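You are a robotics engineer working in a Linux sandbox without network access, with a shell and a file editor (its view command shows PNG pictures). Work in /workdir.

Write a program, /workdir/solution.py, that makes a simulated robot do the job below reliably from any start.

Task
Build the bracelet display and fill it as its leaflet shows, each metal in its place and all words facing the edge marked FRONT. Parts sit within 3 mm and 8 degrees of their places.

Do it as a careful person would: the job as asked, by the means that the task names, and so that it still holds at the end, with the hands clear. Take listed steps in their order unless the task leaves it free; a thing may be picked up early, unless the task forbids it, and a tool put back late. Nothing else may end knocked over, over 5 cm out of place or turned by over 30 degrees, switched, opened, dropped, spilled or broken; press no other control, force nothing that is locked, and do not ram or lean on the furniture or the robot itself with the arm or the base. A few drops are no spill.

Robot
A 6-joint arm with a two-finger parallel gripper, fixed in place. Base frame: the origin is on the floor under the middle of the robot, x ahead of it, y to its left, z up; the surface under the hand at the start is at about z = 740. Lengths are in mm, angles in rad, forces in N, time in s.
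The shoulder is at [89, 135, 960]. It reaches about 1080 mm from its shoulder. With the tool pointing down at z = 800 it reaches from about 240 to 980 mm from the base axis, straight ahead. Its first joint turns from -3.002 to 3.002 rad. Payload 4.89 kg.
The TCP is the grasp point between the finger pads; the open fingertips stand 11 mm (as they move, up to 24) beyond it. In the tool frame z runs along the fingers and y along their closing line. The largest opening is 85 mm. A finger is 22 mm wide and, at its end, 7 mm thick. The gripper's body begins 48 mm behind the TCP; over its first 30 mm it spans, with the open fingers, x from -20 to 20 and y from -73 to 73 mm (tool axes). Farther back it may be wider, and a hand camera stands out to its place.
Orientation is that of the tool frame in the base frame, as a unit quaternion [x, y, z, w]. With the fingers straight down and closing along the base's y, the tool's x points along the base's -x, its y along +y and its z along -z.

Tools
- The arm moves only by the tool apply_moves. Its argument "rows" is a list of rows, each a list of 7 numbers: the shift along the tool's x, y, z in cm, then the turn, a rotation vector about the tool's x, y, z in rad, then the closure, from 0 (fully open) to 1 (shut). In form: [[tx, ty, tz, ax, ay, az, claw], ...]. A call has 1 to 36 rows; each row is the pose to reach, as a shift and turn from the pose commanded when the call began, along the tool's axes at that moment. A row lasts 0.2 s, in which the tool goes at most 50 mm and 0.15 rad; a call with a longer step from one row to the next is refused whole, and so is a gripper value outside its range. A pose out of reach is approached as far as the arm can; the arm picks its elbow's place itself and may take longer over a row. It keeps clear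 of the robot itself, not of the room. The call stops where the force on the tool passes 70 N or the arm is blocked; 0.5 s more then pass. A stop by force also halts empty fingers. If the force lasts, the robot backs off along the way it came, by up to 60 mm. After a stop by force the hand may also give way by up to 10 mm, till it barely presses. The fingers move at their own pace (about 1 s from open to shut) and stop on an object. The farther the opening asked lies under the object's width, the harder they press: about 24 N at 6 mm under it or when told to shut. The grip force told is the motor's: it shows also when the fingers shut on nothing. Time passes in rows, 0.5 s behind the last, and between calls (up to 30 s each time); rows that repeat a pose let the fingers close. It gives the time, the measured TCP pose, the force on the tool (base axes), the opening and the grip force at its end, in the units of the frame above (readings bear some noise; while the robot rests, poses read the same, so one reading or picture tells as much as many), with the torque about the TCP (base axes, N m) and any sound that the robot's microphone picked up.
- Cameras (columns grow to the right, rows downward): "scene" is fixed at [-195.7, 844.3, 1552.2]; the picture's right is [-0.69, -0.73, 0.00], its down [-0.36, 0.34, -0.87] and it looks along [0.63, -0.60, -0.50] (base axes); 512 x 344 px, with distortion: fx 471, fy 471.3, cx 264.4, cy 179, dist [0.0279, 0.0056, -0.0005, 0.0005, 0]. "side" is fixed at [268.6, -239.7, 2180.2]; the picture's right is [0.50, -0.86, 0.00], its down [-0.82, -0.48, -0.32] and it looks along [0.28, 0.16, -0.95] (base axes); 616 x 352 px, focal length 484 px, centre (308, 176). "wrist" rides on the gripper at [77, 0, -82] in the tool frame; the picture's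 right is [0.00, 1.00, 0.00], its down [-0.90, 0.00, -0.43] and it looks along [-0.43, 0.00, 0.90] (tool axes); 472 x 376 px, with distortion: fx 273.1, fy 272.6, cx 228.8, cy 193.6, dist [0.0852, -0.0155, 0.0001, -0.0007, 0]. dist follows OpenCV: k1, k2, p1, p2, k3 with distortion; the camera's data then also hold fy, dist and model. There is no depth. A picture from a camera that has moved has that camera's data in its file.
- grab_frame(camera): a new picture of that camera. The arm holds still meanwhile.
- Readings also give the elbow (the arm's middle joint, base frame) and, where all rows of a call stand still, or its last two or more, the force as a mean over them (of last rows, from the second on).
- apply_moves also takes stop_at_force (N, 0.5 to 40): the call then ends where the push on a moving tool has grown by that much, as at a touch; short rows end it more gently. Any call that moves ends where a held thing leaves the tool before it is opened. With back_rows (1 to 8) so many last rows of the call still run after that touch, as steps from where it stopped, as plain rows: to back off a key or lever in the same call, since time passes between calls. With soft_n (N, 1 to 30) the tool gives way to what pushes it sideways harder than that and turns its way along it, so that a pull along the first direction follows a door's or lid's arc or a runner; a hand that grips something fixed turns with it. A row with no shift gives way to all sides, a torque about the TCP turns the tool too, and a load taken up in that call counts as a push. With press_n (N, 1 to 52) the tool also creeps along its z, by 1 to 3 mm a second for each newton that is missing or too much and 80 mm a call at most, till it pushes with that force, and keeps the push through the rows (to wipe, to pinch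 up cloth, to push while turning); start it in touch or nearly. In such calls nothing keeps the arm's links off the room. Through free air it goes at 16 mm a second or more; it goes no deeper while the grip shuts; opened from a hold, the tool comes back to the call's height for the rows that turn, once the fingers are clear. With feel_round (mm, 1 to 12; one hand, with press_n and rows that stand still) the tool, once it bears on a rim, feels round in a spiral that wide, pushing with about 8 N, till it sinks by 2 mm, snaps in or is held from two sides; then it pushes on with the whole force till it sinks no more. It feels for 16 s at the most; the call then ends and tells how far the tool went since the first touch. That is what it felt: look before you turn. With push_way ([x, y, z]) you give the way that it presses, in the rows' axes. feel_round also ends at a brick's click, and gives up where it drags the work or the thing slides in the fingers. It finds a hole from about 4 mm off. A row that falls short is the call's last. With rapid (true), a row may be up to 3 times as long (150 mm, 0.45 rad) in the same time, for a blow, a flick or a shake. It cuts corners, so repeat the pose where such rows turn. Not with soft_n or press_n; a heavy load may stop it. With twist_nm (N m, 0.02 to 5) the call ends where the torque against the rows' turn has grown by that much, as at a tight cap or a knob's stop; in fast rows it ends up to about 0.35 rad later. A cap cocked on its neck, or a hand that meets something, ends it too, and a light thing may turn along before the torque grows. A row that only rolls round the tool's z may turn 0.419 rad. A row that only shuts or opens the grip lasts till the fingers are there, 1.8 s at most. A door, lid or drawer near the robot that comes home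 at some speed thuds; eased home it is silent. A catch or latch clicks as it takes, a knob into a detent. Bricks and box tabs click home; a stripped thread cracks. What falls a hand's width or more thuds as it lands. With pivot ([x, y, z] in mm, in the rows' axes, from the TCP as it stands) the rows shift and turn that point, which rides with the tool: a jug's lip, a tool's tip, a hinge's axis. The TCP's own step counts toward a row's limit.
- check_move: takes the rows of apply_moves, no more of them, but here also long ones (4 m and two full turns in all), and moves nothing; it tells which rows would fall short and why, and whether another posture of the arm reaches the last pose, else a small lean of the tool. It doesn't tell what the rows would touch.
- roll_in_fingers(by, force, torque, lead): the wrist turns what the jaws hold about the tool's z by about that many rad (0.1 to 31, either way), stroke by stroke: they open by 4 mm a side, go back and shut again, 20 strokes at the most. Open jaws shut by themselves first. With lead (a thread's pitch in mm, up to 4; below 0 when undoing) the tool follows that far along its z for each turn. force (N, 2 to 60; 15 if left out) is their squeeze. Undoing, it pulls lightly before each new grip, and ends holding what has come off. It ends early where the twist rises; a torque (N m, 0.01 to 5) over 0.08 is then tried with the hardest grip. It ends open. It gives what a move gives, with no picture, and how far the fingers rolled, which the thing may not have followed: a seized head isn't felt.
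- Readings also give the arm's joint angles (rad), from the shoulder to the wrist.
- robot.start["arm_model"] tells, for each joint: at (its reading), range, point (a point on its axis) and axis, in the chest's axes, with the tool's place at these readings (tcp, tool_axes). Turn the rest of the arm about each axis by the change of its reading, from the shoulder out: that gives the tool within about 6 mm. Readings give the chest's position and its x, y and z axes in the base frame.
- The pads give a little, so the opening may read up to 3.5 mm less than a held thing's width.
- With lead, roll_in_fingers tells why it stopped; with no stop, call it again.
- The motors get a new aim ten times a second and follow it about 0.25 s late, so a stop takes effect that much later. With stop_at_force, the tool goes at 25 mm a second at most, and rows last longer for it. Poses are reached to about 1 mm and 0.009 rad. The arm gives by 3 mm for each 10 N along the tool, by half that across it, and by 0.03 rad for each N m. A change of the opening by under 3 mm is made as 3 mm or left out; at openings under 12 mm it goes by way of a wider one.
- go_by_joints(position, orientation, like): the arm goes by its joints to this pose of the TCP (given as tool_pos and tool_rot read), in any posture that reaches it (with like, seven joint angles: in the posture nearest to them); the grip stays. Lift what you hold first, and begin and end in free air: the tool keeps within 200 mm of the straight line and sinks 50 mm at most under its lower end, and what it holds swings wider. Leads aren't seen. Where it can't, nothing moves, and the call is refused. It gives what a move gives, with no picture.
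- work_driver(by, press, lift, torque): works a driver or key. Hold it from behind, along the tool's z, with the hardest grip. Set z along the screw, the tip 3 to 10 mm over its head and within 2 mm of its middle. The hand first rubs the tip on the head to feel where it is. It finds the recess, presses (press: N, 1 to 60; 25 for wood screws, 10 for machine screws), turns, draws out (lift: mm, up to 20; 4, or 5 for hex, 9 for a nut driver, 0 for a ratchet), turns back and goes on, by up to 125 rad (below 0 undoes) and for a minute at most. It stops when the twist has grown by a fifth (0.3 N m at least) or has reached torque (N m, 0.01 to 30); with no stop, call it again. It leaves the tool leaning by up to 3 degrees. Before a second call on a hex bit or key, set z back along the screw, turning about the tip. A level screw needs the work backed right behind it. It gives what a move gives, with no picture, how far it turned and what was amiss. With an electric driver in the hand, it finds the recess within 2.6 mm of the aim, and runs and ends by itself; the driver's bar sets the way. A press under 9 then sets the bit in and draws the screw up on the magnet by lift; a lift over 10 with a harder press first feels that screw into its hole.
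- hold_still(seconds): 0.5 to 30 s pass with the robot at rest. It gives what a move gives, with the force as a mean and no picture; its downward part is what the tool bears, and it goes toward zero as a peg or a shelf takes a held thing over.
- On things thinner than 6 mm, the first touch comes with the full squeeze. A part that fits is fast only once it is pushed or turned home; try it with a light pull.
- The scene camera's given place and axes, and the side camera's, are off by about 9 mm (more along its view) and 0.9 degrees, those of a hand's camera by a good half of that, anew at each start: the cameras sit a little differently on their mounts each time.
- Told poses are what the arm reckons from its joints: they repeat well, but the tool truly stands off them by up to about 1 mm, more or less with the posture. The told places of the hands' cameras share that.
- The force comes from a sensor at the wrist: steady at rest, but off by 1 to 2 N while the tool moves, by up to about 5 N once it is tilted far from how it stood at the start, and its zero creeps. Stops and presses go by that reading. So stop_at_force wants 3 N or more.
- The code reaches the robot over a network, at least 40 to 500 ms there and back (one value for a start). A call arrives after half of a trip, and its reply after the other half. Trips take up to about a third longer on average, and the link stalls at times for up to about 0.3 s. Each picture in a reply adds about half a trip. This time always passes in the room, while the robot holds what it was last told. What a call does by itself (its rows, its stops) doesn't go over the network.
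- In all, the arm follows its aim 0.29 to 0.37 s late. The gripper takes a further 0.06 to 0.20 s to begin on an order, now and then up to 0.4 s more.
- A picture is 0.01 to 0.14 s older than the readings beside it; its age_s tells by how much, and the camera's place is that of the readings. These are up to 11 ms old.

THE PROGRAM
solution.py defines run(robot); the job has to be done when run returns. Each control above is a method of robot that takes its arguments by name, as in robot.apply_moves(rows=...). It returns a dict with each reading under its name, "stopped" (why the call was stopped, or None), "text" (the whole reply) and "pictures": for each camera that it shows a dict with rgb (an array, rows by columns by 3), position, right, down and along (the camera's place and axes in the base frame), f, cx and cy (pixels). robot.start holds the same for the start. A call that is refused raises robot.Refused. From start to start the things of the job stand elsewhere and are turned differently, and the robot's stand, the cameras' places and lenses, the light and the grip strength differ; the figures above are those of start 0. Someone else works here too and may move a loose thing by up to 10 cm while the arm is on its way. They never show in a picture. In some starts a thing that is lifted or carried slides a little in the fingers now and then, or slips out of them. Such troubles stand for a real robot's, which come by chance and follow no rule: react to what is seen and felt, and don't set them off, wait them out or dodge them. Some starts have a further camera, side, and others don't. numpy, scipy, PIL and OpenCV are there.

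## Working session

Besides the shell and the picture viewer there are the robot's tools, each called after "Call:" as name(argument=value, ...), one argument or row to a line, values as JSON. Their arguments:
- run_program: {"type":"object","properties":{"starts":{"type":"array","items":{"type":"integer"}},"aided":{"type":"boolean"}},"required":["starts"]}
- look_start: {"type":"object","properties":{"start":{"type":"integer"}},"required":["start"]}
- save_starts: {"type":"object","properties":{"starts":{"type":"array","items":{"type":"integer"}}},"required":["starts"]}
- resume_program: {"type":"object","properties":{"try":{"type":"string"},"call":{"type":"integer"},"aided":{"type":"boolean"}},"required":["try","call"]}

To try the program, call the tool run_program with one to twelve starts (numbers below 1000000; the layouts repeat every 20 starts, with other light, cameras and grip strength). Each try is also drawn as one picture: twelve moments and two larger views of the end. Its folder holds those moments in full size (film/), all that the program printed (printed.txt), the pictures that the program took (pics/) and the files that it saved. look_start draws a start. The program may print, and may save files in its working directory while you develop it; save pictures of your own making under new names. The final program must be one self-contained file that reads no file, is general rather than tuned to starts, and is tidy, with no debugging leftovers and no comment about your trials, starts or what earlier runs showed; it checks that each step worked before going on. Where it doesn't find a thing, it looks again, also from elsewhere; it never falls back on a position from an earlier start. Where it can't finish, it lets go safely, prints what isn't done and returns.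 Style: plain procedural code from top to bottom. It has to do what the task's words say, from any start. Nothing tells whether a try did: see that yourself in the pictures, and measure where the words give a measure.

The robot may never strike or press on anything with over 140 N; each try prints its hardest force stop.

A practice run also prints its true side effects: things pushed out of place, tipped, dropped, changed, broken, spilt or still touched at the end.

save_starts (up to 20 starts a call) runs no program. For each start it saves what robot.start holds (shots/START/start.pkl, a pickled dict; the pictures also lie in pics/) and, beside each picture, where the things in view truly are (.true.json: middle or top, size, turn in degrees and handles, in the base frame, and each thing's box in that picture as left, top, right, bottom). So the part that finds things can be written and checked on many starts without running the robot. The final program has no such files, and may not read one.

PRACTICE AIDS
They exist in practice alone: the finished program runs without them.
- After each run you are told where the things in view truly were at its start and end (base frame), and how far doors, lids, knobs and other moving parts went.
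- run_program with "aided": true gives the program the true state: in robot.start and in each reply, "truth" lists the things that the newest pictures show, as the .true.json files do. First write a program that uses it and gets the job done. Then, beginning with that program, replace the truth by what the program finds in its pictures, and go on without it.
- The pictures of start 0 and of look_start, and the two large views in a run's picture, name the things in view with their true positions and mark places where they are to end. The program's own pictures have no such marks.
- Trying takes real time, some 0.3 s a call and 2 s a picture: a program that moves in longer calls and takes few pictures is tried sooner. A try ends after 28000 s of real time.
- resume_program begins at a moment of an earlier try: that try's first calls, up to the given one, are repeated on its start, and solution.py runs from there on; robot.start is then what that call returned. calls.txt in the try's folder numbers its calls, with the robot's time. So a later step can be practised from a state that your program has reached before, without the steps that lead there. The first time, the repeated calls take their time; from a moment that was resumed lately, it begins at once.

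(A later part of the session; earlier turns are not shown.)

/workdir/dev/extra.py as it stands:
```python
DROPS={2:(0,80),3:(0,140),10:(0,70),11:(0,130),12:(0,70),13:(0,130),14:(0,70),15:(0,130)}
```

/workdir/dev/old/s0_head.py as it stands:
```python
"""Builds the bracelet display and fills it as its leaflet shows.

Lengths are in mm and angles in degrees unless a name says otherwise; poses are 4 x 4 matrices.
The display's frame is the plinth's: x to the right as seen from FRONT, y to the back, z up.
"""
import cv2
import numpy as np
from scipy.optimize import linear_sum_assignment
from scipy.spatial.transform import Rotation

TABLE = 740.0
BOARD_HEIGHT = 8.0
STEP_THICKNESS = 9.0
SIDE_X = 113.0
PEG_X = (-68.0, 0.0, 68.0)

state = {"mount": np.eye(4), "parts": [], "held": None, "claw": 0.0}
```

```bash
cd /workdir/dev; ls; wc -l s*.py; cat build.sh; cat mk.py
```

```text
base.py
build.sh
cal.pkl
dbg.py
e1.py
e2.py
e3.py
e4.py
e5.py
e6.py
e7.py
e8.py
e9.py
ed.py
extra.py
geo.py
hook.py
id2.py
id3.pkl
id3.py
id4.py
ident.py
mk.py
mont.py
old
ov.py
rep.py
s0_head.py
s1_pose.py
s2_shape.py
s3_vision.py
s4_fit.py
s5_move.py
s6_find.py
s7_handle.py
t_cal.py
t_cal2.py
t_cal3.py
t_cal4.py
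t_cuffs.py
t_env.py
t_find.py
t_fing.py
t_g.py
t_h2.py
t_h3.py
t_hold.py
t_hunt.py
t_lay.py
t_leaf.py
t_leaf2.py
t_map.py
t_metal.py
t_mos.py
t_peg.py
t_pl.py
t_plinth.py
t_sh.py
t_shade.py
t_show.py
t_stock.py
t_w2.py
t_wall.py
tune.py
x_exp1.py
x_surv.py
x_survey.py
zoom.py
   22 s0_head.py
   60 s1_pose.py
  150 s2_shape.py
  145 s3_vision.py
  210 s4_fit.py
  252 s5_move.py
  351 s6_find.py
  512 s7_handle.py
 1702 total
#!/bin/bash
# usage: build.sh [extra files]; without any, the show(...) lines are stripped
cd /workdir/dev
cat s0_head.py s1_pose.py s2_shape.py s3_vision.py s4_fit.py s5_move.py s6_find.py s7_handle.py "$@" > ../solution.py
[ $# = 0 ] && sed -i '/^ *show(/d' ../solution.py
python3 -m py_compile ../solution.py && rm -rf ../__pycache__ && wc -l ../solution.py
# mk.py [DROPS-literal] [run call] : dev build with forced drops and/or a resume snapshot
import sys,pickle,glob,subprocess
a=sys.argv[1:]; s=''
if a and a[0].startswith('{'): s+=f'DROPS={a.pop(0)}\n'
if a: s+=f"RESUME=({a[1]},{pickle.load(open(glob.glob('/workdir/runs/'+a[0])[0]+'/snaps.pkl','rb'))[int(a[1])]!r})\n"
open('/workdir/dev/extra.py','w').write(s); subprocess.run(['/workdir/dev/build.sh','hook.py','extra.py'])
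```

```bash
cd /workdir/dev; cat s0_head.py s1*.py s2*.py
```

```text
"""Builds the bracelet display and fills it as its leaflet shows.

The parts are found by fitting their known shapes to the edges in the wrist camera's pictures.
Lengths are in mm and angles in degrees unless a name says otherwise; poses are 4 x 4 matrices.
The display's frame is the plinth's: x to the right as seen from FRONT, y to the back, z up.
"""
import cv2
import numpy as np
from scipy.optimize import least_squares, linear_sum_assignment
from scipy.spatial.distance import cdist
from scipy.spatial.transform import Rotation

TABLE = 740.0
BOARD_HEIGHT = 8.0
PLINTH_HEIGHT = 18.0
STEP_THICKNESS = 9.0
SIDE_X = 113.0
PEG_X = (-68.0, 0.0, 68.0)

# What is known of the robot and of the things on the table.
state = {"mount": np.eye(4), "wall": None, "leaflet": np.zeros((1, 3)), "parts": [], "held": None, "claw": 0.0}


# ---------------------------------------------------------------- poses

def pose(x=0.0, y=0.0, z=0.0, yaw=0.0, pitch=0.0, roll=0.0):
    T = np.eye(4)
    T[:3, :3] = Rotation.from_euler("ZYX", [yaw, pitch, roll], degrees=True).as_matrix()
    T[:3, 3] = x, y, z
    return T


def from_step(step):
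    """The pose for a shift (mm) followed by a rotation vector (rad)."""
    T = np.eye(4)
    T[:3, :3] = Rotation.from_rotvec(step[3:]).as_matrix()
    T[:3, 3] = step[:3]
    return T


def to_step(T):
    return np.r_[T[:3, 3], Rotation.from_matrix(T[:3, :3]).as_rotvec()]


def inverse(T):
    return np.linalg.inv(T)


def transform(T, points):
    return np.asarray(points, float) @ T[:3, :3].T + T[:3, 3]


def shifted(T, x=0.0, y=0.0, z=0.0):
    """T, moved along the base's axes."""
    return pose(x, y, z) @ T


def yaw_of(T):
    return np.degrees(np.arctan2(T[1, 0] - T[0, 1], T[0, 0] + T[1, 1]))


def bearing(point):
    return np.degrees(np.arctan2(point[1], point[0]))


def tilt_of(T):
    return np.degrees(np.arccos(np.clip(T[2, 2], -1, 1)))


def levelled(T):
    return pose(*T[:3, 3], yaw_of(T))


def wrap(angle):
    return (angle + 180) % 360 - 180


def apart(A, B):
    """Distance and angle between two poses."""
    step = to_step(inverse(A) @ B)
    return np.linalg.norm(step[:3]), np.degrees(np.linalg.norm(step[3:]))


# ---------------------------------------------------------------- shapes
# A shape holds points on a part's edges, boxes that fill the part, and points to keep clear of.
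# An edge point is a row of: place, direction, the two faces' normals, the two faces' extents.

def edge(start, end, normal_a, normal_b, across_a, across_b, spacing):
    start, end = np.array(start, float), np.array(end, float)
    length = np.linalg.norm(end - start)
    count = max(2, int(length / spacing + 0.47))
    margin = min(1.5 / length, 0.3)
    places = start + np.linspace(margin, 1 - margin, count)[:, None] * (end - start)
    rest = np.r_[(end - start) / length, normal_a, normal_b, across_a, across_b]
    return np.c_[places, np.tile(rest, (count, 1))]


def box_edges(low, high, spacing):
    corners, axes, rows = np.array([low, high], float), np.eye(3), []
    size = corners[1] - corners[0]
    for along, a, b in ((0, 1, 2), (1, 0, 2), (2, 0, 1)):
        for i in (0, 1):
            for j in (0, 1):
                start = axes[along] * corners[0] + axes[a] * corners[i] + axes[b] * corners[j]
                normal_a, normal_b = axes[a] * (2 * i - 1), axes[b] * (2 * j - 1)
                rows.append(edge(start, start + axes[along] * size, normal_a, normal_b,
                                 -normal_b * size[b], -normal_a * size[a], spacing))
    return np.vstack(rows)


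def hole_edges(x, y, z, half_x, half_y, depth, spacing):
    """The rim of a rectangular hole in a top face."""
    centre, rows = np.array([x, y, z], float), []
    for out, along in (([half_x, 0, 0], [0, half_y, 0]), ([0, half_y, 0], [half_x, 0, 0])):
        for side in (np.array(out, float), -np.array(out, float)):
            normal = -side / np.linalg.norm(side)
            rows.append(edge(centre + side - along, centre + side + along, [0, 0, 1], normal,
                             -20 * normal, [0, 0, -depth], spacing))
    return np.vstack(rows)


def oval_edges(a, b, z, angles, faces):
    """Points on an oval. `faces` holds two normals and two extents as (outward, upward) pairs."""
    c, s, zero = np.cos(np.radians(angles)), np.sin(np.radians(angles)), np.zeros(len(angles))
    out = np.c_[b * c, a * s, zero] / np.hypot(b * c, a * s)[:, None]
    vectors = [out * outward + [0, 0, upward] for outward, upward in faces]
    return np.hstack([np.c_[a * c, b * s, zero + z], np.cross([0, 0, 1], out)] + vectors)


def patch(x_range, y_range, z, spacing):
    """A level grid of points."""
    x, y = np.meshgrid(*(np.linspace(low, high, int((high - low) / spacing) + 2) for low, high in (x_range, y_range)))
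    return np.c_[x.ravel(), y.ravel(), np.full(x.size, z)]


def corners_of(boxes):
    return np.vstack([boxes[:, [i, j, k], [0, 1, 2]] for i in (0, 1) for j in (0, 1) for k in (0, 1)])


def make_shape(edges, boxes, tops=(), crease=1.0):
    """`tops` are points on wide faces; `crease` tells how well an edge shows where both its faces are in sight."""
    edges, boxes = np.vstack(edges), np.array(boxes, float).reshape(-1, 2, 3)
    points = np.vstack([edges[::2, :3], corners_of(boxes), *tops])
    return {"edges": edges, "boxes": boxes, "points": points, "crease": crease}


def plate_edges(outline, half, spacing):
    """The edges of a plate across x whose outline, as (y, z) pairs, runs anticlockwise."""
    corners = np.array([[0, y, z] for y, z in outline], float)
    ways = np.roll(corners, -1, 0) - corners
    normals = np.cross(ways, [1, 0, 0]) / np.linalg.norm(ways, axis=1)[:, None]
    across, rows = np.array([half, 0, 0]), []
    for i, corner in enumerate(corners):
        for side in (across, -across):
            rows.append(edge(corner + side, corner + side + ways[i], side / half, normals[i],
                             -12 * normals[i], -2 * side, spacing))
        rows.append(edge(corner - across, corner + across, normals[i - 1], normals[i],
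                         -ways[i - 1], ways[i], spacing / 4))
    return np.vstack(rows)


def plinth_shape():
    body = [-134.8, -94.8, 0], [134.8, 94.8, 17.8]
    slots = [hole_edges(x, 0, 17.8, 5.8, 40.9, 13, 3.0) for x in (-SIDE_X, SIDE_X)]
    return make_shape([box_edges(*body, 6.0), *slots], [body], [patch((-135, 135), (-95, 95), PLINTH_HEIGHT, 8)])


def board_shape():
    return make_shape([box_edges([-135, -140, 0], [135, 140, 7.3], 8.0)], [],
                      [patch((-135, 135), (-140, 140), BOARD_HEIGHT, 8)])


def side_shape():
    """Its origin is in the middle of the shoulder that rests on the plinth; its forked post is towards +y."""
    def tab(y, z):
        return [(y + 10, z), (y + 10, z + 7.2), (y + 9.5, z + 7.7), (y - 9.5, z + 7.7), (y - 10, z + 7.2), (y - 10, z)]
    outline = [(-87.5, 0), (87.5, 0), (87.5, 115), (76.8, 115), (76.8, 97), (72.2, 97), (72.2, 115), (61.5, 115),
               (61.5, 62.2), *tab(22.5, 62.2), (-8.35, 62.2), (-8.35, 25.9), *tab(-57.5, 25.9), (-87.5, 25.9)]
    blocks = [(-87.5, 87.5, 25.9), (-8.35, 87.5, 62.2), (61.5, 87.5, 97), (61.5, 72.2, 115), (76.8, 87.5, 115),
              (-67.5, -47.5, 33.1), (12.5, 32.5, 69.4)]
    boxes = [([-4.96, front, 0], [4.96, back, height]) for front, back, height in blocks]
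    return make_shape([plate_edges(outline, 4.96, 3.5)], [*boxes, ([-5, -40, -13], [5, 40, 0])])


def pegs_shape():
    pegs = [([x - 8.1, -3.65, STEP_THICKNESS], [x + 8.1, 3.65, 16]) for x in PEG_X]
    return make_shape([box_edges(*peg, 1.5) for peg in pegs], pegs)


def step_shape():
    plank, pegs = ([-127.9, -26.95, 0], [127.9, 26.95, STEP_THICKNESS]), pegs_shape()
    holes = [hole_edges(x, 0, STEP_THICKNESS, 5.95, 10.75, 9, 2.0) for x in (-SIDE_X, SIDE_X)]
    return make_shape([box_edges(*plank, 5.0), *holes, pegs["edges"]], [plank, *pegs["boxes"]],
                      [patch((-120, 120), (-19, 19), STEP_THICKNESS, 8)])


def sign_shape():
    """Its words are on the face towards -y."""
    body = [-127.9, -1.92, 0], [127.9, 1.92, 44.2]
    return make_shape([box_edges(*body, 3.0)], [body])


def former_shape():
    angles, bevel = np.arange(0, 360, 4.0), (0.87, 0.49)
    rims = [oval_edges(27.4, 20.1, 0.3, angles, [(1, 0), (0, -1), (0, 22), (-20, 0)]),
            oval_edges(27.4, 20.1, 21.3, angles, [(1, 0), bevel, (0, -22), (-10, 18)]),
            oval_edges(24.75, 17.45, 26, angles, [(0, 1), bevel, (-20, 0), (10, -18)])]
    for place, along, out in oval_edges(27.4, 20.1, 0, angles[::3], [(1, 0)]).reshape(-1, 3, 3):
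        rims.append(edge(place, place + [0, 0, 21.3], out + 0.12 * along, out - 0.12 * along, -20 * out, -20 * out, 4.0))
    boxes = [([-x, -y, 0], [x, y, 24]) for x, y in ((25.5, 6), (19, 14), (9, 18.5))]
    return make_shape(rims, boxes, [patch((-16, 16), (-9, 9), 26, 10)], crease=0.08)


def cuff_shape():
    """Its gap is towards +y, its words are towards -y."""
    angles, rims = np.linspace(125, 415, 60), []
    for a, b, outward in ((30.7, 23.2, 1), (28.83, 21.33, -1)):
        rims.append(oval_edges(a, b, 15, angles, [(0, 1), (outward, 0), (-20 * outward, 0), (0, -15)]))
        rims.append(oval_edges(a, b, 0, angles[::2], [(0, -1), (outward, 0), (-20 * outward, 0), (0, 15)]))
    for angle, way in ((123, 1), (57, -1)):
        place, along, out = oval_edges(29.77, 22.27, 15, np.array([angle]), [(1, 0)]).reshape(3, 3)
        along = way * along
        rims.append(edge(place - out, place + out, [0, 0, 1], -along, 20 * along, [0, 0, -15], 0.7))
        for side in (out, -out):
            rims.append(edge(place + side, place + side - [0, 0, 15], side, -along, 20 * along, -2 * side, 2.5))
    return make_shape(rims, [])


SHAPES = {"plinth": plinth_shape(), "board": board_shape(), "tray": board_shape(), "side": side_shape(),
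          "pegs": pegs_shape(), "step": step_shape(), "sign": sign_shape(), "former": former_shape(),
          "cuff": cuff_shape()}
```

```bash
cd /workdir/dev; cat s3*.py s4*.py
```

```text
# ---------------------------------------------------------------- pictures

def make_view(picture, tool=None, opening=None):
    """A picture with its camera; `tool` and `opening` are given for the wrist camera.

    Edges count only where the view's "interest" is 1.
    """
    told = np.eye(4)
    axes = np.array([picture["right"], picture["down"], picture["along"]], float).T
    told[:3, :3] = Rotation.from_matrix(axes).as_matrix()
    told[:3, 3] = picture["position"]
    light = 400 * (np.asarray(picture["rgb"], np.float32) / 255) ** 2.2
    return {"image": cv2.GaussianBlur(light, (0, 0), 0.6), "told": told, "tool": tool, "opening": opening, "held": [],
            "interest": np.ones(light.shape[:2], np.float32),
            "focal": np.array([picture["f"], picture.get("fy", picture["f"])], float),
            "centre": np.array([picture["cx"], picture["cy"]], float) - 0.5,
            "dist": np.array(picture.get("dist", np.zeros(5)), float)}


def camera_of(view):
    return view["told"] if view["tool"] is None else view["told"] @ state["mount"]


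def project(view, points):
    """Pixels of points in the base frame, and whether each lies in the picture."""
    local = transform(inverse(camera_of(view)), points)
    depth = np.maximum(local[..., 2], 1.0)
    x, y = local[..., 0] / depth, local[..., 1] / depth
    k1, k2, p1, p2, k3 = view["dist"]
    r2 = np.minimum(x * x + y * y, 2.0)
    radial = 1 + r2 * (k1 + r2 * (k2 + r2 * k3))
    bent = np.stack([x * radial + 2 * p1 * x * y + p2 * (r2 + 2 * x * x),
                     y * radial + p1 * (r2 + 2 * y * y) + 2 * p2 * x * y], -1)
    pixels = bent * view["focal"] + view["centre"]
    height, width = view["image"].shape[:2]
    inside = (local[..., 2] > 20) & (pixels > 3).all(-1) & (pixels < [width - 4, height - 4]).all(-1)
    return pixels, inside


def sample(image, pixels):
    """The image's values at an array of pixels."""
    flat = pixels.reshape(-1, 2).astype(np.float32)
    padded = np.resize(flat, (len(flat) // 1024 + 1, 1024, 2))
    values = cv2.remap(image, padded, None, cv2.INTER_LINEAR, borderMode=cv2.BORDER_REPLICATE)
    return values.reshape(-1, *image.shape[2:])[:len(flat)].reshape(pixels.shape[:-1] + image.shape[2:])


def fingertip(opening):
    """How far the fingertips stand beyond the TCP at this opening."""
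    return np.sqrt(57.15 ** 2 - (opening / 2 - 5.5) ** 2) - 32.6


def gripper_boxes(opening):
    """Boxes that hold the fingers and their linkage, in the tool frame."""
    inner, tip = opening / 2, fingertip(opening)
    finger = np.array([[[-11.5, inner - 0.5, tip - 40], [11.5, inner + 7.5, tip]],
                       [[-8.0, inner, tip - 40], [8.0, inner + 15.0, tip - 6.0]],
                       [[-10.0, inner, tip - 45], [10.0, inner + 22.0, tip - 24.0]],
                       [[-19.0, inner, tip - 62], [19.0, inner + 31.0, tip - 38.0]],
                       [[-20.0, max(inner - 22.0, 5), -80], [20.0, 73.0, -48.0]]])
    other = finger.copy()
    other[:, :, 1] = -finger[:, ::-1, 1]
    return np.concatenate([finger, other])


def hidden(eye, points, T, boxes, shrink):
    """Which points lie behind, or in, the boxes at pose T as seen from the eye."""
    back = inverse(T)
    eye = transform(back, eye)
    rays = (transform(back, points) - eye)[:, None, :] + 1e-9
    low, high = (boxes[:, 0] + shrink - eye) / rays, (boxes[:, 1] - shrink - eye) / rays
    enter, leave = np.minimum(low, high).max(-1), np.maximum(low, high).min(-1)
    return ((enter < leave) & (enter < 1) & (leave > 0)).any(1)


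def blocked(view, points, others):
    """Which points the gripper or the other parts, as (shape, pose) pairs, hide in this view."""
    eye, result = camera_of(view)[:3, 3], np.zeros(len(points), bool)
    if view["tool"] is not None:
        result |= hidden(eye, points, view["tool"], gripper_boxes(view["opening"] + 2.5), -0.8)
    for shape, T in [*others, *view["held"]]:
        if len(shape["boxes"]):
            result |= hidden(eye, points, T, shape["boxes"], 0.3)
    return result


def visible_edges(view, shape, T, others=()):
    """The shape's edge points in sight: their rows, pixels, normals in the picture and weights."""
    rows = shape["edges"]
    points = transform(T, rows[:, :3])
    pixels, inside = project(view, points)
    to_eye = transform(inverse(T), camera_of(view)[:3, 3]) - rows[:, :3]
    facing = np.c_[(rows[:, 6:9] * to_eye).sum(1) > 0, (rows[:, 9:12] * to_eye).sum(1) > 0]
    keep = np.flatnonzero(inside & facing.any(1))
    keep = keep[~blocked(view, points[keep], [(shape, T), *others])]
    rows, pixels, facing = rows[keep], pixels[keep], facing[keep]
    along = project(view, transform(T, rows[:, :3] + rows[:, 3:6]))[0] - pixels
    scale = np.linalg.norm(along, axis=1) + 1e-9
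    normals = np.c_[-along[:, 1], along[:, 0]] / scale[:, None]
    weights = np.clip(scale * np.linalg.norm(to_eye[keep], axis=1) / view["focal"][0] * 1.5, 0, 1)
    weights = np.where(facing.all(1), shape["crease"] * weights, weights)
    for face in (0, 1):
        far = project(view, transform(T, rows[:, :3] + rows[:, 12 + 3 * face:15 + 3 * face]))[0]
        narrow = facing[:, face] & (np.abs(((far - pixels) * normals).sum(1)) < 3)
        weights = np.where(narrow, 0.3 * weights, weights)
    return rows, pixels, normals, weights


def contrast_across(image, pixels, normals, offsets):
    """How strongly the colour changes along each normal, at these offsets from each pixel."""
    places = pixels[..., None, :] + normals[..., None, :] * offsets[:, None]
    across = normals[..., None, :]
    along = across[..., ::-1] * [1, -1]
    ahead = sample(image, places + 0.8 * across + 0.7 * along) + sample(image, places + 0.8 * across - 0.7 * along)
    behind = sample(image, places - 0.8 * across + 0.7 * along) + sample(image, places - 0.8 * across - 0.7 * along)
    return np.linalg.norm(ahead - behind, axis=-1) / 2, (ahead + behind).mean(-1) / 4


def nearest_edges(view, pixels, normals, reach):
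    """For each pixel the way along its normal to the likeliest edge, and that edge's clearness."""
    offsets = np.arange(-reach - 0.5, reach + 0.6, 0.5)
    change, level = contrast_across(view["image"], pixels, normals, offsets)
    left, middle, right = change[:, :-2], change[:, 1:-1], change[:, 2:]
    strength = middle / (level[:, 1:-1] + 4)
    clearness = strength ** 2 / (strength ** 2 + 0.2 ** 2) * ((middle >= left) & (middle > right))
    best = (clearness * strength ** 0.3 * np.exp(-(offsets[1:-1] / reach) ** 2 * 1.5)).argmax(1)
    at = np.arange(len(pixels)), best
    bend = np.minimum(left[at] - 2 * middle[at] + right[at], -1e-6)
    return offsets[1:-1][best] + np.clip(0.25 * (left[at] - right[at]) / bend, -0.5, 0.5), clearness[at]


def edge_equations(view, shape, T, others, reach, frame):
    """Misses in pixels with their weights, and their slopes by a motion of the frame and of the camera."""
    rows, pixels, normals, weights = visible_edges(view, shape, T, others)
    if not len(rows):
        return np.zeros(0), np.zeros(0), np.zeros(0), np.zeros((0, 6)), np.zeros((0, 6))
    miss, clearness = nearest_edges(view, pixels, normals, reach)
    to_camera, points = inverse(camera_of(view)) @ frame, transform(inverse(frame) @ T, rows[:, :3])
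    local = transform(to_camera, points)
    slope = np.c_[normals, -(normals * local[:, :2]).sum(1) / local[:, 2]] * view["focal"][0] / local[:, 2:]
    in_frame = slope @ to_camera[:3, :3]
    trust = sample(view["interest"], pixels + miss[:, None] * normals) * clearness / (1 + (miss / max(0.35 * reach, 0.6)) ** 2) ** 2
    return miss, weights, trust, np.c_[in_frame, np.cross(points, in_frame)], -np.c_[slope, np.cross(local, slope)]


# ---------------------------------------------------------------- fitting shapes to pictures

def leeway(x, y, z, about_x, about_y, about_z):
    """How far a part is expected to be off a guess, along and about the axes."""
    return np.r_[x, y, z, np.radians([about_x, about_y, about_z])]


LYING = leeway(15, 15, 0.3, 0.05, 0.05, 15)
LEVEL = leeway(15, 15, 8, 0.05, 0.05, 15)
LOOSE = leeway(15, 15, 8, 10, 10, 15)
SEATED = leeway(2, 2, 0.3, 0.1, 0.1, 3)


def fit_motion(bodies, views, guess, spread, others=()):
    """The motion that lays (shape, pose) pairs on the edges in the views; `spread` holds in the frame `guess`."""
    frame, stiffness = guess, np.diag(3.0 / spread ** 2)
    for reach in (9, 6, 4, 3, 2, 2):
        moved = [(shape, frame @ inverse(guess) @ T) for shape, T in bodies]
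        matrix, vector = stiffness.copy(), stiffness @ to_step(inverse(frame) @ guess)
        for i, (shape, T) in enumerate(moved):
            for view in views:
                miss, weights, trust, slopes, _ = edge_equations(
                    view, shape, T, [*moved[:i], *moved[i + 1:], *others], reach, frame)
                matrix += slopes.T @ (slopes * (weights * trust)[:, None])
                vector += slopes.T @ (weights * trust * miss)
        frame = frame @ from_step(np.linalg.solve(matrix, vector))
    return frame @ inverse(guess)


def agreement(kind, views, T, others=()):
    """The share of the part's outline, at pose T, that the views confirm."""
    found, total = 0.0, 0.0
    for view in views:
        _, weights, trust, _, _ = edge_equations(view, SHAPES[kind], T, others, 2.5, T)
        found, total = found + weights @ trust, total + weights.sum()
    return found / max(total, 0.3 * len(SHAPES[kind]["edges"]))


def fit(kind, views, tiers, others=(), frame=None, margin=0.05):
    """A part's pose and its agreement with the views.

    Each tier holds guesses and their leeway; a later tier has to agree better by the margin to be believed.
    """
    best = None, -1.0
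    for guesses, spread in tiers:
        poses = [fit_motion([(SHAPES[kind], T)], views, pose(*T[:3, 3]) if frame is None else frame, spread, others) @ T
                 for T in guesses]
        found = max(((T, agreement(kind, views, T, others)) for T in poses), key=lambda pair: pair[1], default=best)
        if found[1] > best[1] + margin:
            best = found
    return best


def calibrate(views, guess):
    """Finds how the wrist camera really sits on the hand; returns the plinth's pose and its agreement.

    The plinth is fitted to each view alone, then to all these fits at once, and last to all the edges.
    """
    spread = np.r_[leeway(30, 30, 0.03, 0.02, 0.02, 10), leeway(5, 5, 7, 0.7, 0.7, 0.7)]
    corners, state["mount"] = patch((-135, 135), (-95, 95), PLINTH_HEIGHT, 100), np.eye(4)
    guesses, targets = [shifted(guess, *shift) for shift in patch((-21, 21), (-21, 21), 0, 8)], []
    for view in views:
        T, _ = fit("plinth", [view], [(guesses, leeway(15, 15, 8, 1, 1, 3))])
        targets.append(project(view, transform(T, corners)))

    def misses(step):
        state["mount"], points = from_step(step[6:]), transform(guess @ from_step(step[:6]), corners)
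        in_views = [(project(view, points)[0] - pixels)[inside] for view, (pixels, inside) in zip(views, targets)]
        return np.r_[np.vstack(in_views).ravel(), step / spread]

    step = least_squares(misses, np.zeros(12), x_scale=spread, loss="soft_l1").x
    T, state["mount"], prior = guess @ from_step(step[:6]), from_step(step[6:]), np.diag(0.3 / spread ** 2)
    for reach in (4, 3, 3, 2, 2, 2):
        matrix, vector = prior.copy(), prior @ np.r_[to_step(inverse(T) @ guess), -to_step(state["mount"])]
        for view in views:
            miss, weights, trust, by_part, by_camera = edge_equations(view, SHAPES["plinth"], T, (), reach, T)
            slopes = np.c_[by_part, by_camera]
            matrix += slopes.T @ (slopes * (weights * trust)[:, None])
            vector += slopes.T @ (weights * trust * miss)
        step = np.linalg.solve(matrix, vector)
        T, state["mount"] = T @ from_step(step[:6]), state["mount"] @ from_step(step[6:])
    return T, agreement("plinth", views, T)


def colours_at(views, T, points, others=()):
    """The colours that the views show at these points of a part."""
    places, colours = transform(T, points), [np.zeros((0, 3))]
    for view in views:
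        pixels, inside = project(view, places)
        colours.append(sample(view["image"], pixels)[inside & ~blocked(view, places, others)])
    return np.vstack(colours)


# ---------------------------------------------------------------- searching the table

TURNS = {"plinth": range(0, 180, 2), "board": range(0, 180, 2), "tray": range(0, 180, 2), "side": range(0, 360, 3),
         "step": range(0, 180, 2), "sign": range(0, 180, 2), "former": range(0, 180, 15), "cuff": range(0, 360, 15)}


def aim_of(view):
    """The point of the table in the middle of a view."""
    camera = camera_of(view)
    return camera[:3, 3] + camera[:3, 2] * (TABLE - camera[2, 3]) / camera[2, 2]


def gripper_mask(view):
    mask = np.zeros(view["image"].shape[:2], np.uint8)
    if view["tool"] is not None:
        for box in gripper_boxes(view["opening"]):
            pixels = project(view, transform(view["tool"], corners_of(box[None])))[0]
            cv2.fillConvexPoly(mask, cv2.convexHull(np.int32(np.clip(pixels, -9999, 9999))), 1)
    return mask.astype(np.float32)


def edge_maps(view, x, y, z):
    """The picture as seen from above on a grid at height z, as one map of edges for each 15 degrees."""
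    pixels, inside = project(view, np.stack([x, y, np.full(x.shape, z)], -1))
    seen = cv2.erode(np.uint8(inside & (sample(gripper_mask(view), pixels) < 0.5)), np.ones((3, 3))) > 0
    image = np.log(cv2.GaussianBlur(sample(view["image"], pixels), (0, 0), 0.5) + 6)
    dx, dy = (cv2.Sobel(image, -1, *order) / 4 for order in ((1, 0), (0, 1)))
    xx, xy, yy = ((a * b).sum(-1) for a, b in ((dx, dx), (dx, dy), (dy, dy)))
    change = np.sqrt(xx + yy)
    ridge = np.maximum(change - cv2.GaussianBlur(change, (0, 0), 1.5), 0)
    clearness, maps = sample(view["interest"], pixels) * ridge ** 2 / (ridge ** 2 + 0.05 ** 2), []
    for angle in np.radians(np.arange(0, 360, 30)):
        aligned = np.maximum((xx - yy) * np.cos(angle) + 2 * xy * np.sin(angle), 0) / (xx + yy + 1e-9)
        response = cv2.GaussianBlur(np.float32(clearness * aligned ** 3), (0, 0), 0.9)
        maps.append(np.where(seen, np.minimum(1.6 * response, 1), 0.15))
    return np.float32(maps)


def search(view, kind, radius, rests, count, cell=2.0, turns=None):
    """The likeliest poses, with their scores, for a part near the middle of a view.

    Each of `rests` is a height over the table and a way of lying, which is tried at every place and turn.
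    """
    shape, centre = SHAPES[kind], aim_of(view)
    open_view = {**view, "told": camera_of(view), "tool": None, "held": []}
    pad = int(max(np.hypot(*transform(rest, shape["edges"][:, :3]).T[:2]).max() for rest in rests) / cell) + 2
    ticks = np.arange(-int(radius / cell) - pad, int(radius / cell) + pad + 1) * cell
    x, y = np.meshgrid(centre[0] + ticks, centre[1] + ticks)
    size, maps, found = len(ticks) - 2 * pad, {}, []
    for rest in rests:
        best, best_yaw = np.zeros((size, size), np.float32), np.zeros((size, size))
        for yaw in TURNS[kind] if turns is None else turns:
            T = pose(*centre, yaw) @ rest
            rows, _, _, weights = visible_edges(open_view, shape, T)
            places, ways = transform(T, rows[:, :3]) - centre, rows[:, 3:6] @ T[:3, :3].T
            keep = np.flatnonzero((weights > 0.25) & (np.abs(ways[:, 2]) < 0.5))
            keep, score = keep[::len(keep) // 70 + 1], np.zeros((size, size), np.float32)
            for place, way in zip(places[keep], ways[keep]):
                height, (i, j) = 3 * round(place[2] / 3), np.rint(place[:2] / cell).astype(int) + pad
                if height not in maps:
                    maps[height] = edge_maps(view, x, y, TABLE + height)
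                score += maps[height][round(bearing(way) / 15 + 6) % 12, j:j + size, i:i + size]
            score /= max(len(keep), 20)
            best_yaw[score > best] = yaw
            best = np.maximum(best, score)
        peaks = np.argwhere(best >= cv2.dilate(best, np.ones((int(24 / cell) | 1,) * 2)))
        found += [(best[j, i], pose(x[j + pad, i + pad], y[j + pad, i + pad], TABLE, best_yaw[j, i]) @ rest)
                  for j, i in peaks[np.argsort(-best[tuple(peaks.T)])[:count]]]
    return sorted(found, key=lambda pair: -pair[0])


def tint_of(colours):
    """The logarithms of red over green and of blue over green."""
    logs = np.log(colours + 2)
    return logs[..., [0, 2]] - logs[..., [1]]


def brightness(colours):
    return np.log(colours.mean(-1) + 4)


def bareness(colours):
    """How much colours are like that of the bare table, from 0 to 1."""
    return np.exp(-np.sum((tint_of(colours) - state["table_tint"]) ** 2, -1) / 0.2 ** 2)


def likeness(colours, colour):
    """How much colours are like this one, from 0 to 1."""
    return np.exp(-np.sum((tint_of(colours) - tint_of(colour)) ** 2, -1) / 0.3 ** 2
                  - (brightness(colours) - brightness(colour)) ** 2 / 1.2 ** 2)


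def measure_at(views, points, measure):
    """A measure of the colour at each point, as a mean over the views; not a number where none shows it."""
    total, count = 0.0, 0
    for view in views:
        pixels, inside = project(view, points)
        inside &= sample(gripper_mask(view), pixels) < 0.5
        total, count = total + inside * measure(sample(view["image"], pixels)), count + inside
    return np.where(count > 0, total / np.maximum(count, 1), np.nan)


def border(views, guess, measure, length, along, across):
    """The straight border on the table, near the x axis of `guess`, over which a measure rises most towards +y.

    Returns the rise and the pose of the border's middle.
    """
    x, y = np.meshgrid(np.arange(-along - length / 2, along + length / 2, 5.0), np.arange(-across, across, 3.0))
    found = []
    for turn in np.arange(-25, 25, 0.5):
        T = guess @ pose(yaw=turn)
        values = measure_at(views, transform(T, np.stack([x, y, 0 * x], -1)), measure)
        rise = cv2.blur(np.nan_to_num(values[4:] - values[:-4]), (int(length / 5), 3), borderType=cv2.BORDER_CONSTANT)
        row, column = np.unravel_index(rise.argmax(), rise.shape)
        found.append((rise.max(), T @ pose(x[0, column], y[row + 2, 0])))
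    return max(found, key=lambda pair: pair[0])
```

```bash
cd /workdir/dev; cat s5*.py
```

```text
# ---------------------------------------------------------------- the arm's reach
# The hand frame is the tool frame turned upright: z up, y along the closing line, the camera at -x.

UPRIGHT = np.diag([-1.0, 1.0, -1.0, 1.0])
CAMERA_IN_HAND = np.array([-77.0, 0.0, 80.0])
SHOULDER = np.array([60.0, 0.0, 960.0])
ROLL_LIMIT = 168.0
JOINT_RADIUS = 68.0


def arm_of(hand):
    """The wrist's centre, the level axes of the arm's plane, and the way from the forearm to the wrist."""
    wrist = transform(hand, [0, 0, 242])
    x, y, _ = wrist - SHOULDER
    angle = np.arctan2(y, x) - np.arcsin(min(133 / np.hypot(x, y), 1))
    out, left = np.array([np.cos(angle), np.sin(angle), 0]), np.array([-np.sin(angle), np.cos(angle), 0])
    link = np.cross(left, hand[:3, 2])
    return wrist, out, left, link / np.linalg.norm(link)


def roll_of(hand):
    """How far the last joint is from the middle of its range."""
    link = arm_of(hand)[3]
    return -np.degrees(np.arctan2(link @ hand[:3, 1], link @ hand[:3, 0]))


def stretch(hand):
    """How far the pose lies beyond the arm's reach; below zero it is within."""
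    wrist, out, _, link = arm_of(hand)
    way = wrist - 100 * link - SHOULDER
    return np.hypot(way @ out, way[2]) - 812


def hand_boxes(opening):
    """Boxes that hold the gripper and its camera, in the hand frame."""
    fingers = np.sort(gripper_boxes(opening) * [-1, 1, -1], axis=1)
    return np.concatenate([fingers, [[[-42, -45, 78], [42, 45, 200]], [[-102, -28, 62], [0, 28, 200]]]])


def joints_of(hand):
    """The middles of the wrist's housings and of the forearm's end."""
    wrist, _, left, link = arm_of(hand)
    return np.array([wrist, wrist - 100 * link, wrist - 100 * link - 127 * left])


def arm_room(hand, points):
    """The distance from the wrist and the forearm to these points and to the table."""
    joints = joints_of(hand)
    return min(cdist(joints, points).min(), joints[:, 2].min() - TABLE) - JOINT_RADIUS


def wall_room(hand, opening):
    """The distance from the hand, the wrist and the forearm to the wall."""
    if state["wall"] is None:
        return np.inf
    back = inverse(state["wall"])
    return min(transform(back, joints_of(hand))[:, 1].min() - JOINT_RADIUS,
               transform(back @ hand, corners_of(hand_boxes(opening)))[:, 1].min())


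def within_reach(hand):
    """The pose itself, or the nearest one that the arm can take and that keeps off the wall."""
    roll = roll_of(hand)
    hand = hand @ pose(yaw=np.clip(roll, -ROLL_LIMIT, ROLL_LIMIT) - roll)
    while wall_room(hand, state["opening"]) < 20:
        hand = shifted(hand, *(4 * state["wall"][:3, 1]))
    while stretch(hand) > 0:
        hand = shifted(hand, *(-4 * arm_of(hand)[1]))
    return hand


def between(start, end, share):
    """A pose on the straight way, turned so that the last joint stays in its range."""
    leans = [to_step(inverse(levelled(T)) @ T) for T in (start, end)]
    lean = from_step(leans[0] + share * (leans[1] - leans[0]))
    place = start[:3, 3] + share * (end[:3, 3] - start[:3, 3])
    about = roll_of(end) - roll_of(start) + wrap(bearing(arm_of(end)[1]) - bearing(arm_of(start)[1]))
    turn = about + wrap(yaw_of(end) - yaw_of(start) - about)
    return pose(*place, yaw_of(start) + share * turn) @ lean


# ---------------------------------------------------------------- keeping clear

def all_but(*parts):
    return [other for other in state["parts"] if not any(other is part for part in parts)]


def obstacles(*left_out):
    """Points on everything known that stands on the table."""
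    clouds = [transform(part["pose"], SHAPES[part["kind"]]["points"]) for part in all_but(state["held"], *left_out)]
    return np.vstack([state["leaflet"], *clouds])


def room_round(T, boxes, points, upward=1.0):
    """How far the boxes at pose T, and the space over them, are from the points and the table.

    Distances up and down count `upward` times.
    """
    local = transform(inverse(T), points)
    corners = corners_of(boxes)
    near = ((local > corners.min(0) - 50) & (local < corners.max(0) + [50, 50, np.inf])).all(1)
    local = local[near][:, None, :]
    outside = np.maximum((boxes[:, 0] - local) * [1, 1, upward], (local - boxes[:, 1]) * [1, 1, 0]).clip(0)
    over_table = upward * (transform(T, corners)[:, 2].min() - TABLE)
    return min(np.linalg.norm(outside, axis=-1).min(initial=50.0), over_table)


def clearance(hand, points):
    """How much room the hand and what it holds have at a pose."""
    room = min(room_round(hand, hand_boxes(state["opening"]), points), arm_room(hand, points))
    if state["held"]:
        frame = levelled(hand)
        held = transform(inverse(frame) @ hand @ state["in_hand"], SHAPES[state["held"]["kind"]]["points"])
        room = min(room, room_round(frame, np.array([[held.min(0), held.max(0)]]), points))
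    return room


def lift_needed(hand, room, points):
    """How far a pose has to be raised to have this much room."""
    low, high = 0.0, 0.0 if clearance(hand, points) >= room else max(TABLE + 390 - hand[2, 3], 0)
    while high - low > 3:
        middle = (low + high) / 2
        low, high = (low, middle) if clearance(shifted(hand, z=middle), points) >= room else (middle, high)
    return high


def raised(hand, room):
    hand = within_reach(hand)
    return within_reach(shifted(hand, z=lift_needed(hand, room, obstacles())))


# ---------------------------------------------------------------- moving

def note(reply):
    """Keeps the readings of a reply."""
    tool = np.eye(4)
    tool[:3, :3] = Rotation.from_quat(reply["tool_rot"]).as_matrix()
    tool[:3, 3] = reply["tool_pos"]
    state.update(hand=tool @ UPRIGHT, opening=reply["grip_width"], stopped=reply["stopped"])


def send(robot, poses, **options):
    """Drives the hand through these poses, one row each; tells whether nothing stopped it."""
    back = inverse(state["hand"] @ UPRIGHT)
    steps = [to_step(back @ T @ UPRIGHT) for T in poses]
    rows = [[*map(float, step[:3] / 10), *map(float, step[3:]), state["claw"]] for step in steps]
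    try:
        note(robot.apply_moves(rows=rows, **options))
    except robot.Refused as refusal:
        print(f"A move was refused: {refusal}")
        state["stopped"] = None
        return False
    part = state["held"]
    if part:
        part["pose"] = part["last_held"] = state["hand"] @ state["in_hand"]
        if state["opening"] < 0.6 * state["width"] or "left the tool" in str(state["stopped"]):
            print(f"The {part['kind']} slipped out of the fingers.")
            part["fallen"], state["held"] = True, None
            return False
    return not state["stopped"]


def rows_between(start, end, pace):
    """How many rows the way between two poses takes at full pace."""
    return max(apart(start, end)[0] / pace, 8 * apart(start, between(start, end, 1 / 8))[1] / 6.0, 0.01)


def follow(robot, path, pace):
    """Moves the hand along a path, starting and ending gently; tells whether nothing stopped it."""
    path = [state["hand"], *path]
    marks = np.cumsum([0, *(rows_between(start, end, pace) for start, end in zip(path, path[1:]))])
    count = int(np.ceil(1.6 * marks[-1]))
    shares = 0.5 - 0.5 * np.cos(np.pi * np.arange(1, count + 1) / count)
    places = np.interp(shares * marks[-1], marks, np.arange(len(path))).clip(0, len(path) - 1.000001)
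    poses = [between(path[int(place)], path[int(place) + 1], place % 1) for place in places]
    return all(send(robot, poses[first:first + 36]) for first in range(0, count, 36))


def move(robot, goal, pace=30.0):
    return follow(robot, [goal], pace)


def settle(robot, goal):
    """Brings the hand to a pose as closely as the arm allows."""
    for _ in range(3):
        if not move(robot, goal, 15.0):
            return False
        miss = to_step(inverse(goal) @ state["hand"])
        if np.hypot(miss[0], miss[1]) < 0.3 and np.abs(miss[3:]).max() < 0.003:
            break
    return True


def creep(robot, goal, stride, force):
    """Moves in short rows until the goal or a touch; tells whether it got there untouched."""
    start = state["hand"]
    count = int(np.clip(np.ceil(apart(start, goal)[0] / stride), 1, 36))
    return send(robot, [between(start, goal, (i + 1) / count) for i in range(count)], stop_at_force=force)


def travel(robot, goal):
    """Takes the hand to a pose, over whatever stands in the way but no higher than that asks for."""
    start, points = state["hand"], obstacles()
    shares = np.linspace(0, 1, int(rows_between(start, goal, 20.0)) + 2)
    room = 20.0 if len(shares) > 8 else min(20.0, clearance(start, points) - 1, clearance(goal, points) - 1)
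    path = [within_reach(between(start, goal, share)) for share in shares]
    needs = np.array([T[2, 3] + lift_needed(T, room, points) for T in path])
    steps = np.abs(np.arange(len(path))[:, None] - np.arange(len(path)))
    heights = (needs - 20.0 * (steps - 1).clip(0)).max(1) if len(path) > 8 else np.full(len(path), needs.max())
    heights = np.minimum(np.maximum.accumulate(heights), np.maximum.accumulate(heights[::-1])[::-1])
    path = [within_reach(shifted(T, z=height - T[2, 3])) for T, height in zip(path, heights)]
    if max(apart(T, between(start, goal, share))[0] for T, share in zip(path, shares)) < 1:
        return move(robot, goal)
    return move(robot, path[0]) and follow(robot, path[1:], 35.0) and move(robot, goal)


def grip(robot, opening):
    state["claw"] = float(np.clip(1 - opening / 85.3, 0, 1))
    send(robot, [state["hand"]])


# ---------------------------------------------------------------- looking

def look(robot):
    """A new view from the wrist camera."""
    view = make_view(robot.grab_frame(camera="wrist")["pictures"]["wrist"], np.eye(4), state["opening"])
    view["tool"] = view["told"] @ state["tool_in_camera"]
    state["hand"] = view["tool"] @ UPRIGHT
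    if state["held"]:
        view["held"] = [(SHAPES[state["held"]["kind"]], state["hand"] @ state["in_hand"])]
    return view


def view_from(robot, hand):
    travel(robot, hand)
    return look(robot)


def viewpoint(target, yaw, distance, lean):
    """The hand pose from which the camera has a point in clear view at this distance."""
    hand = pose(yaw=yaw, pitch=-lean)
    sight = hand[:3, :3] @ pose(pitch=-14)[:3, :3] @ [0, 0, -distance]
    return raised(shifted(hand, *(target - sight - transform(hand, CAMERA_IN_HAND))), 40)


def views_round(robot, centre, spots):
    """Views of spots round a point, each as (away from the robot, to its left, turn, distance, lean)."""
    frame = pose(*centre[:2], max(centre[2], TABLE + PLINTH_HEIGHT), bearing(centre))
    return [view_from(robot, viewpoint(transform(frame, [x, y, 0]), yaw_of(frame) + turn, distance, lean))
            for x, y, turn, distance, lean in spots]
```

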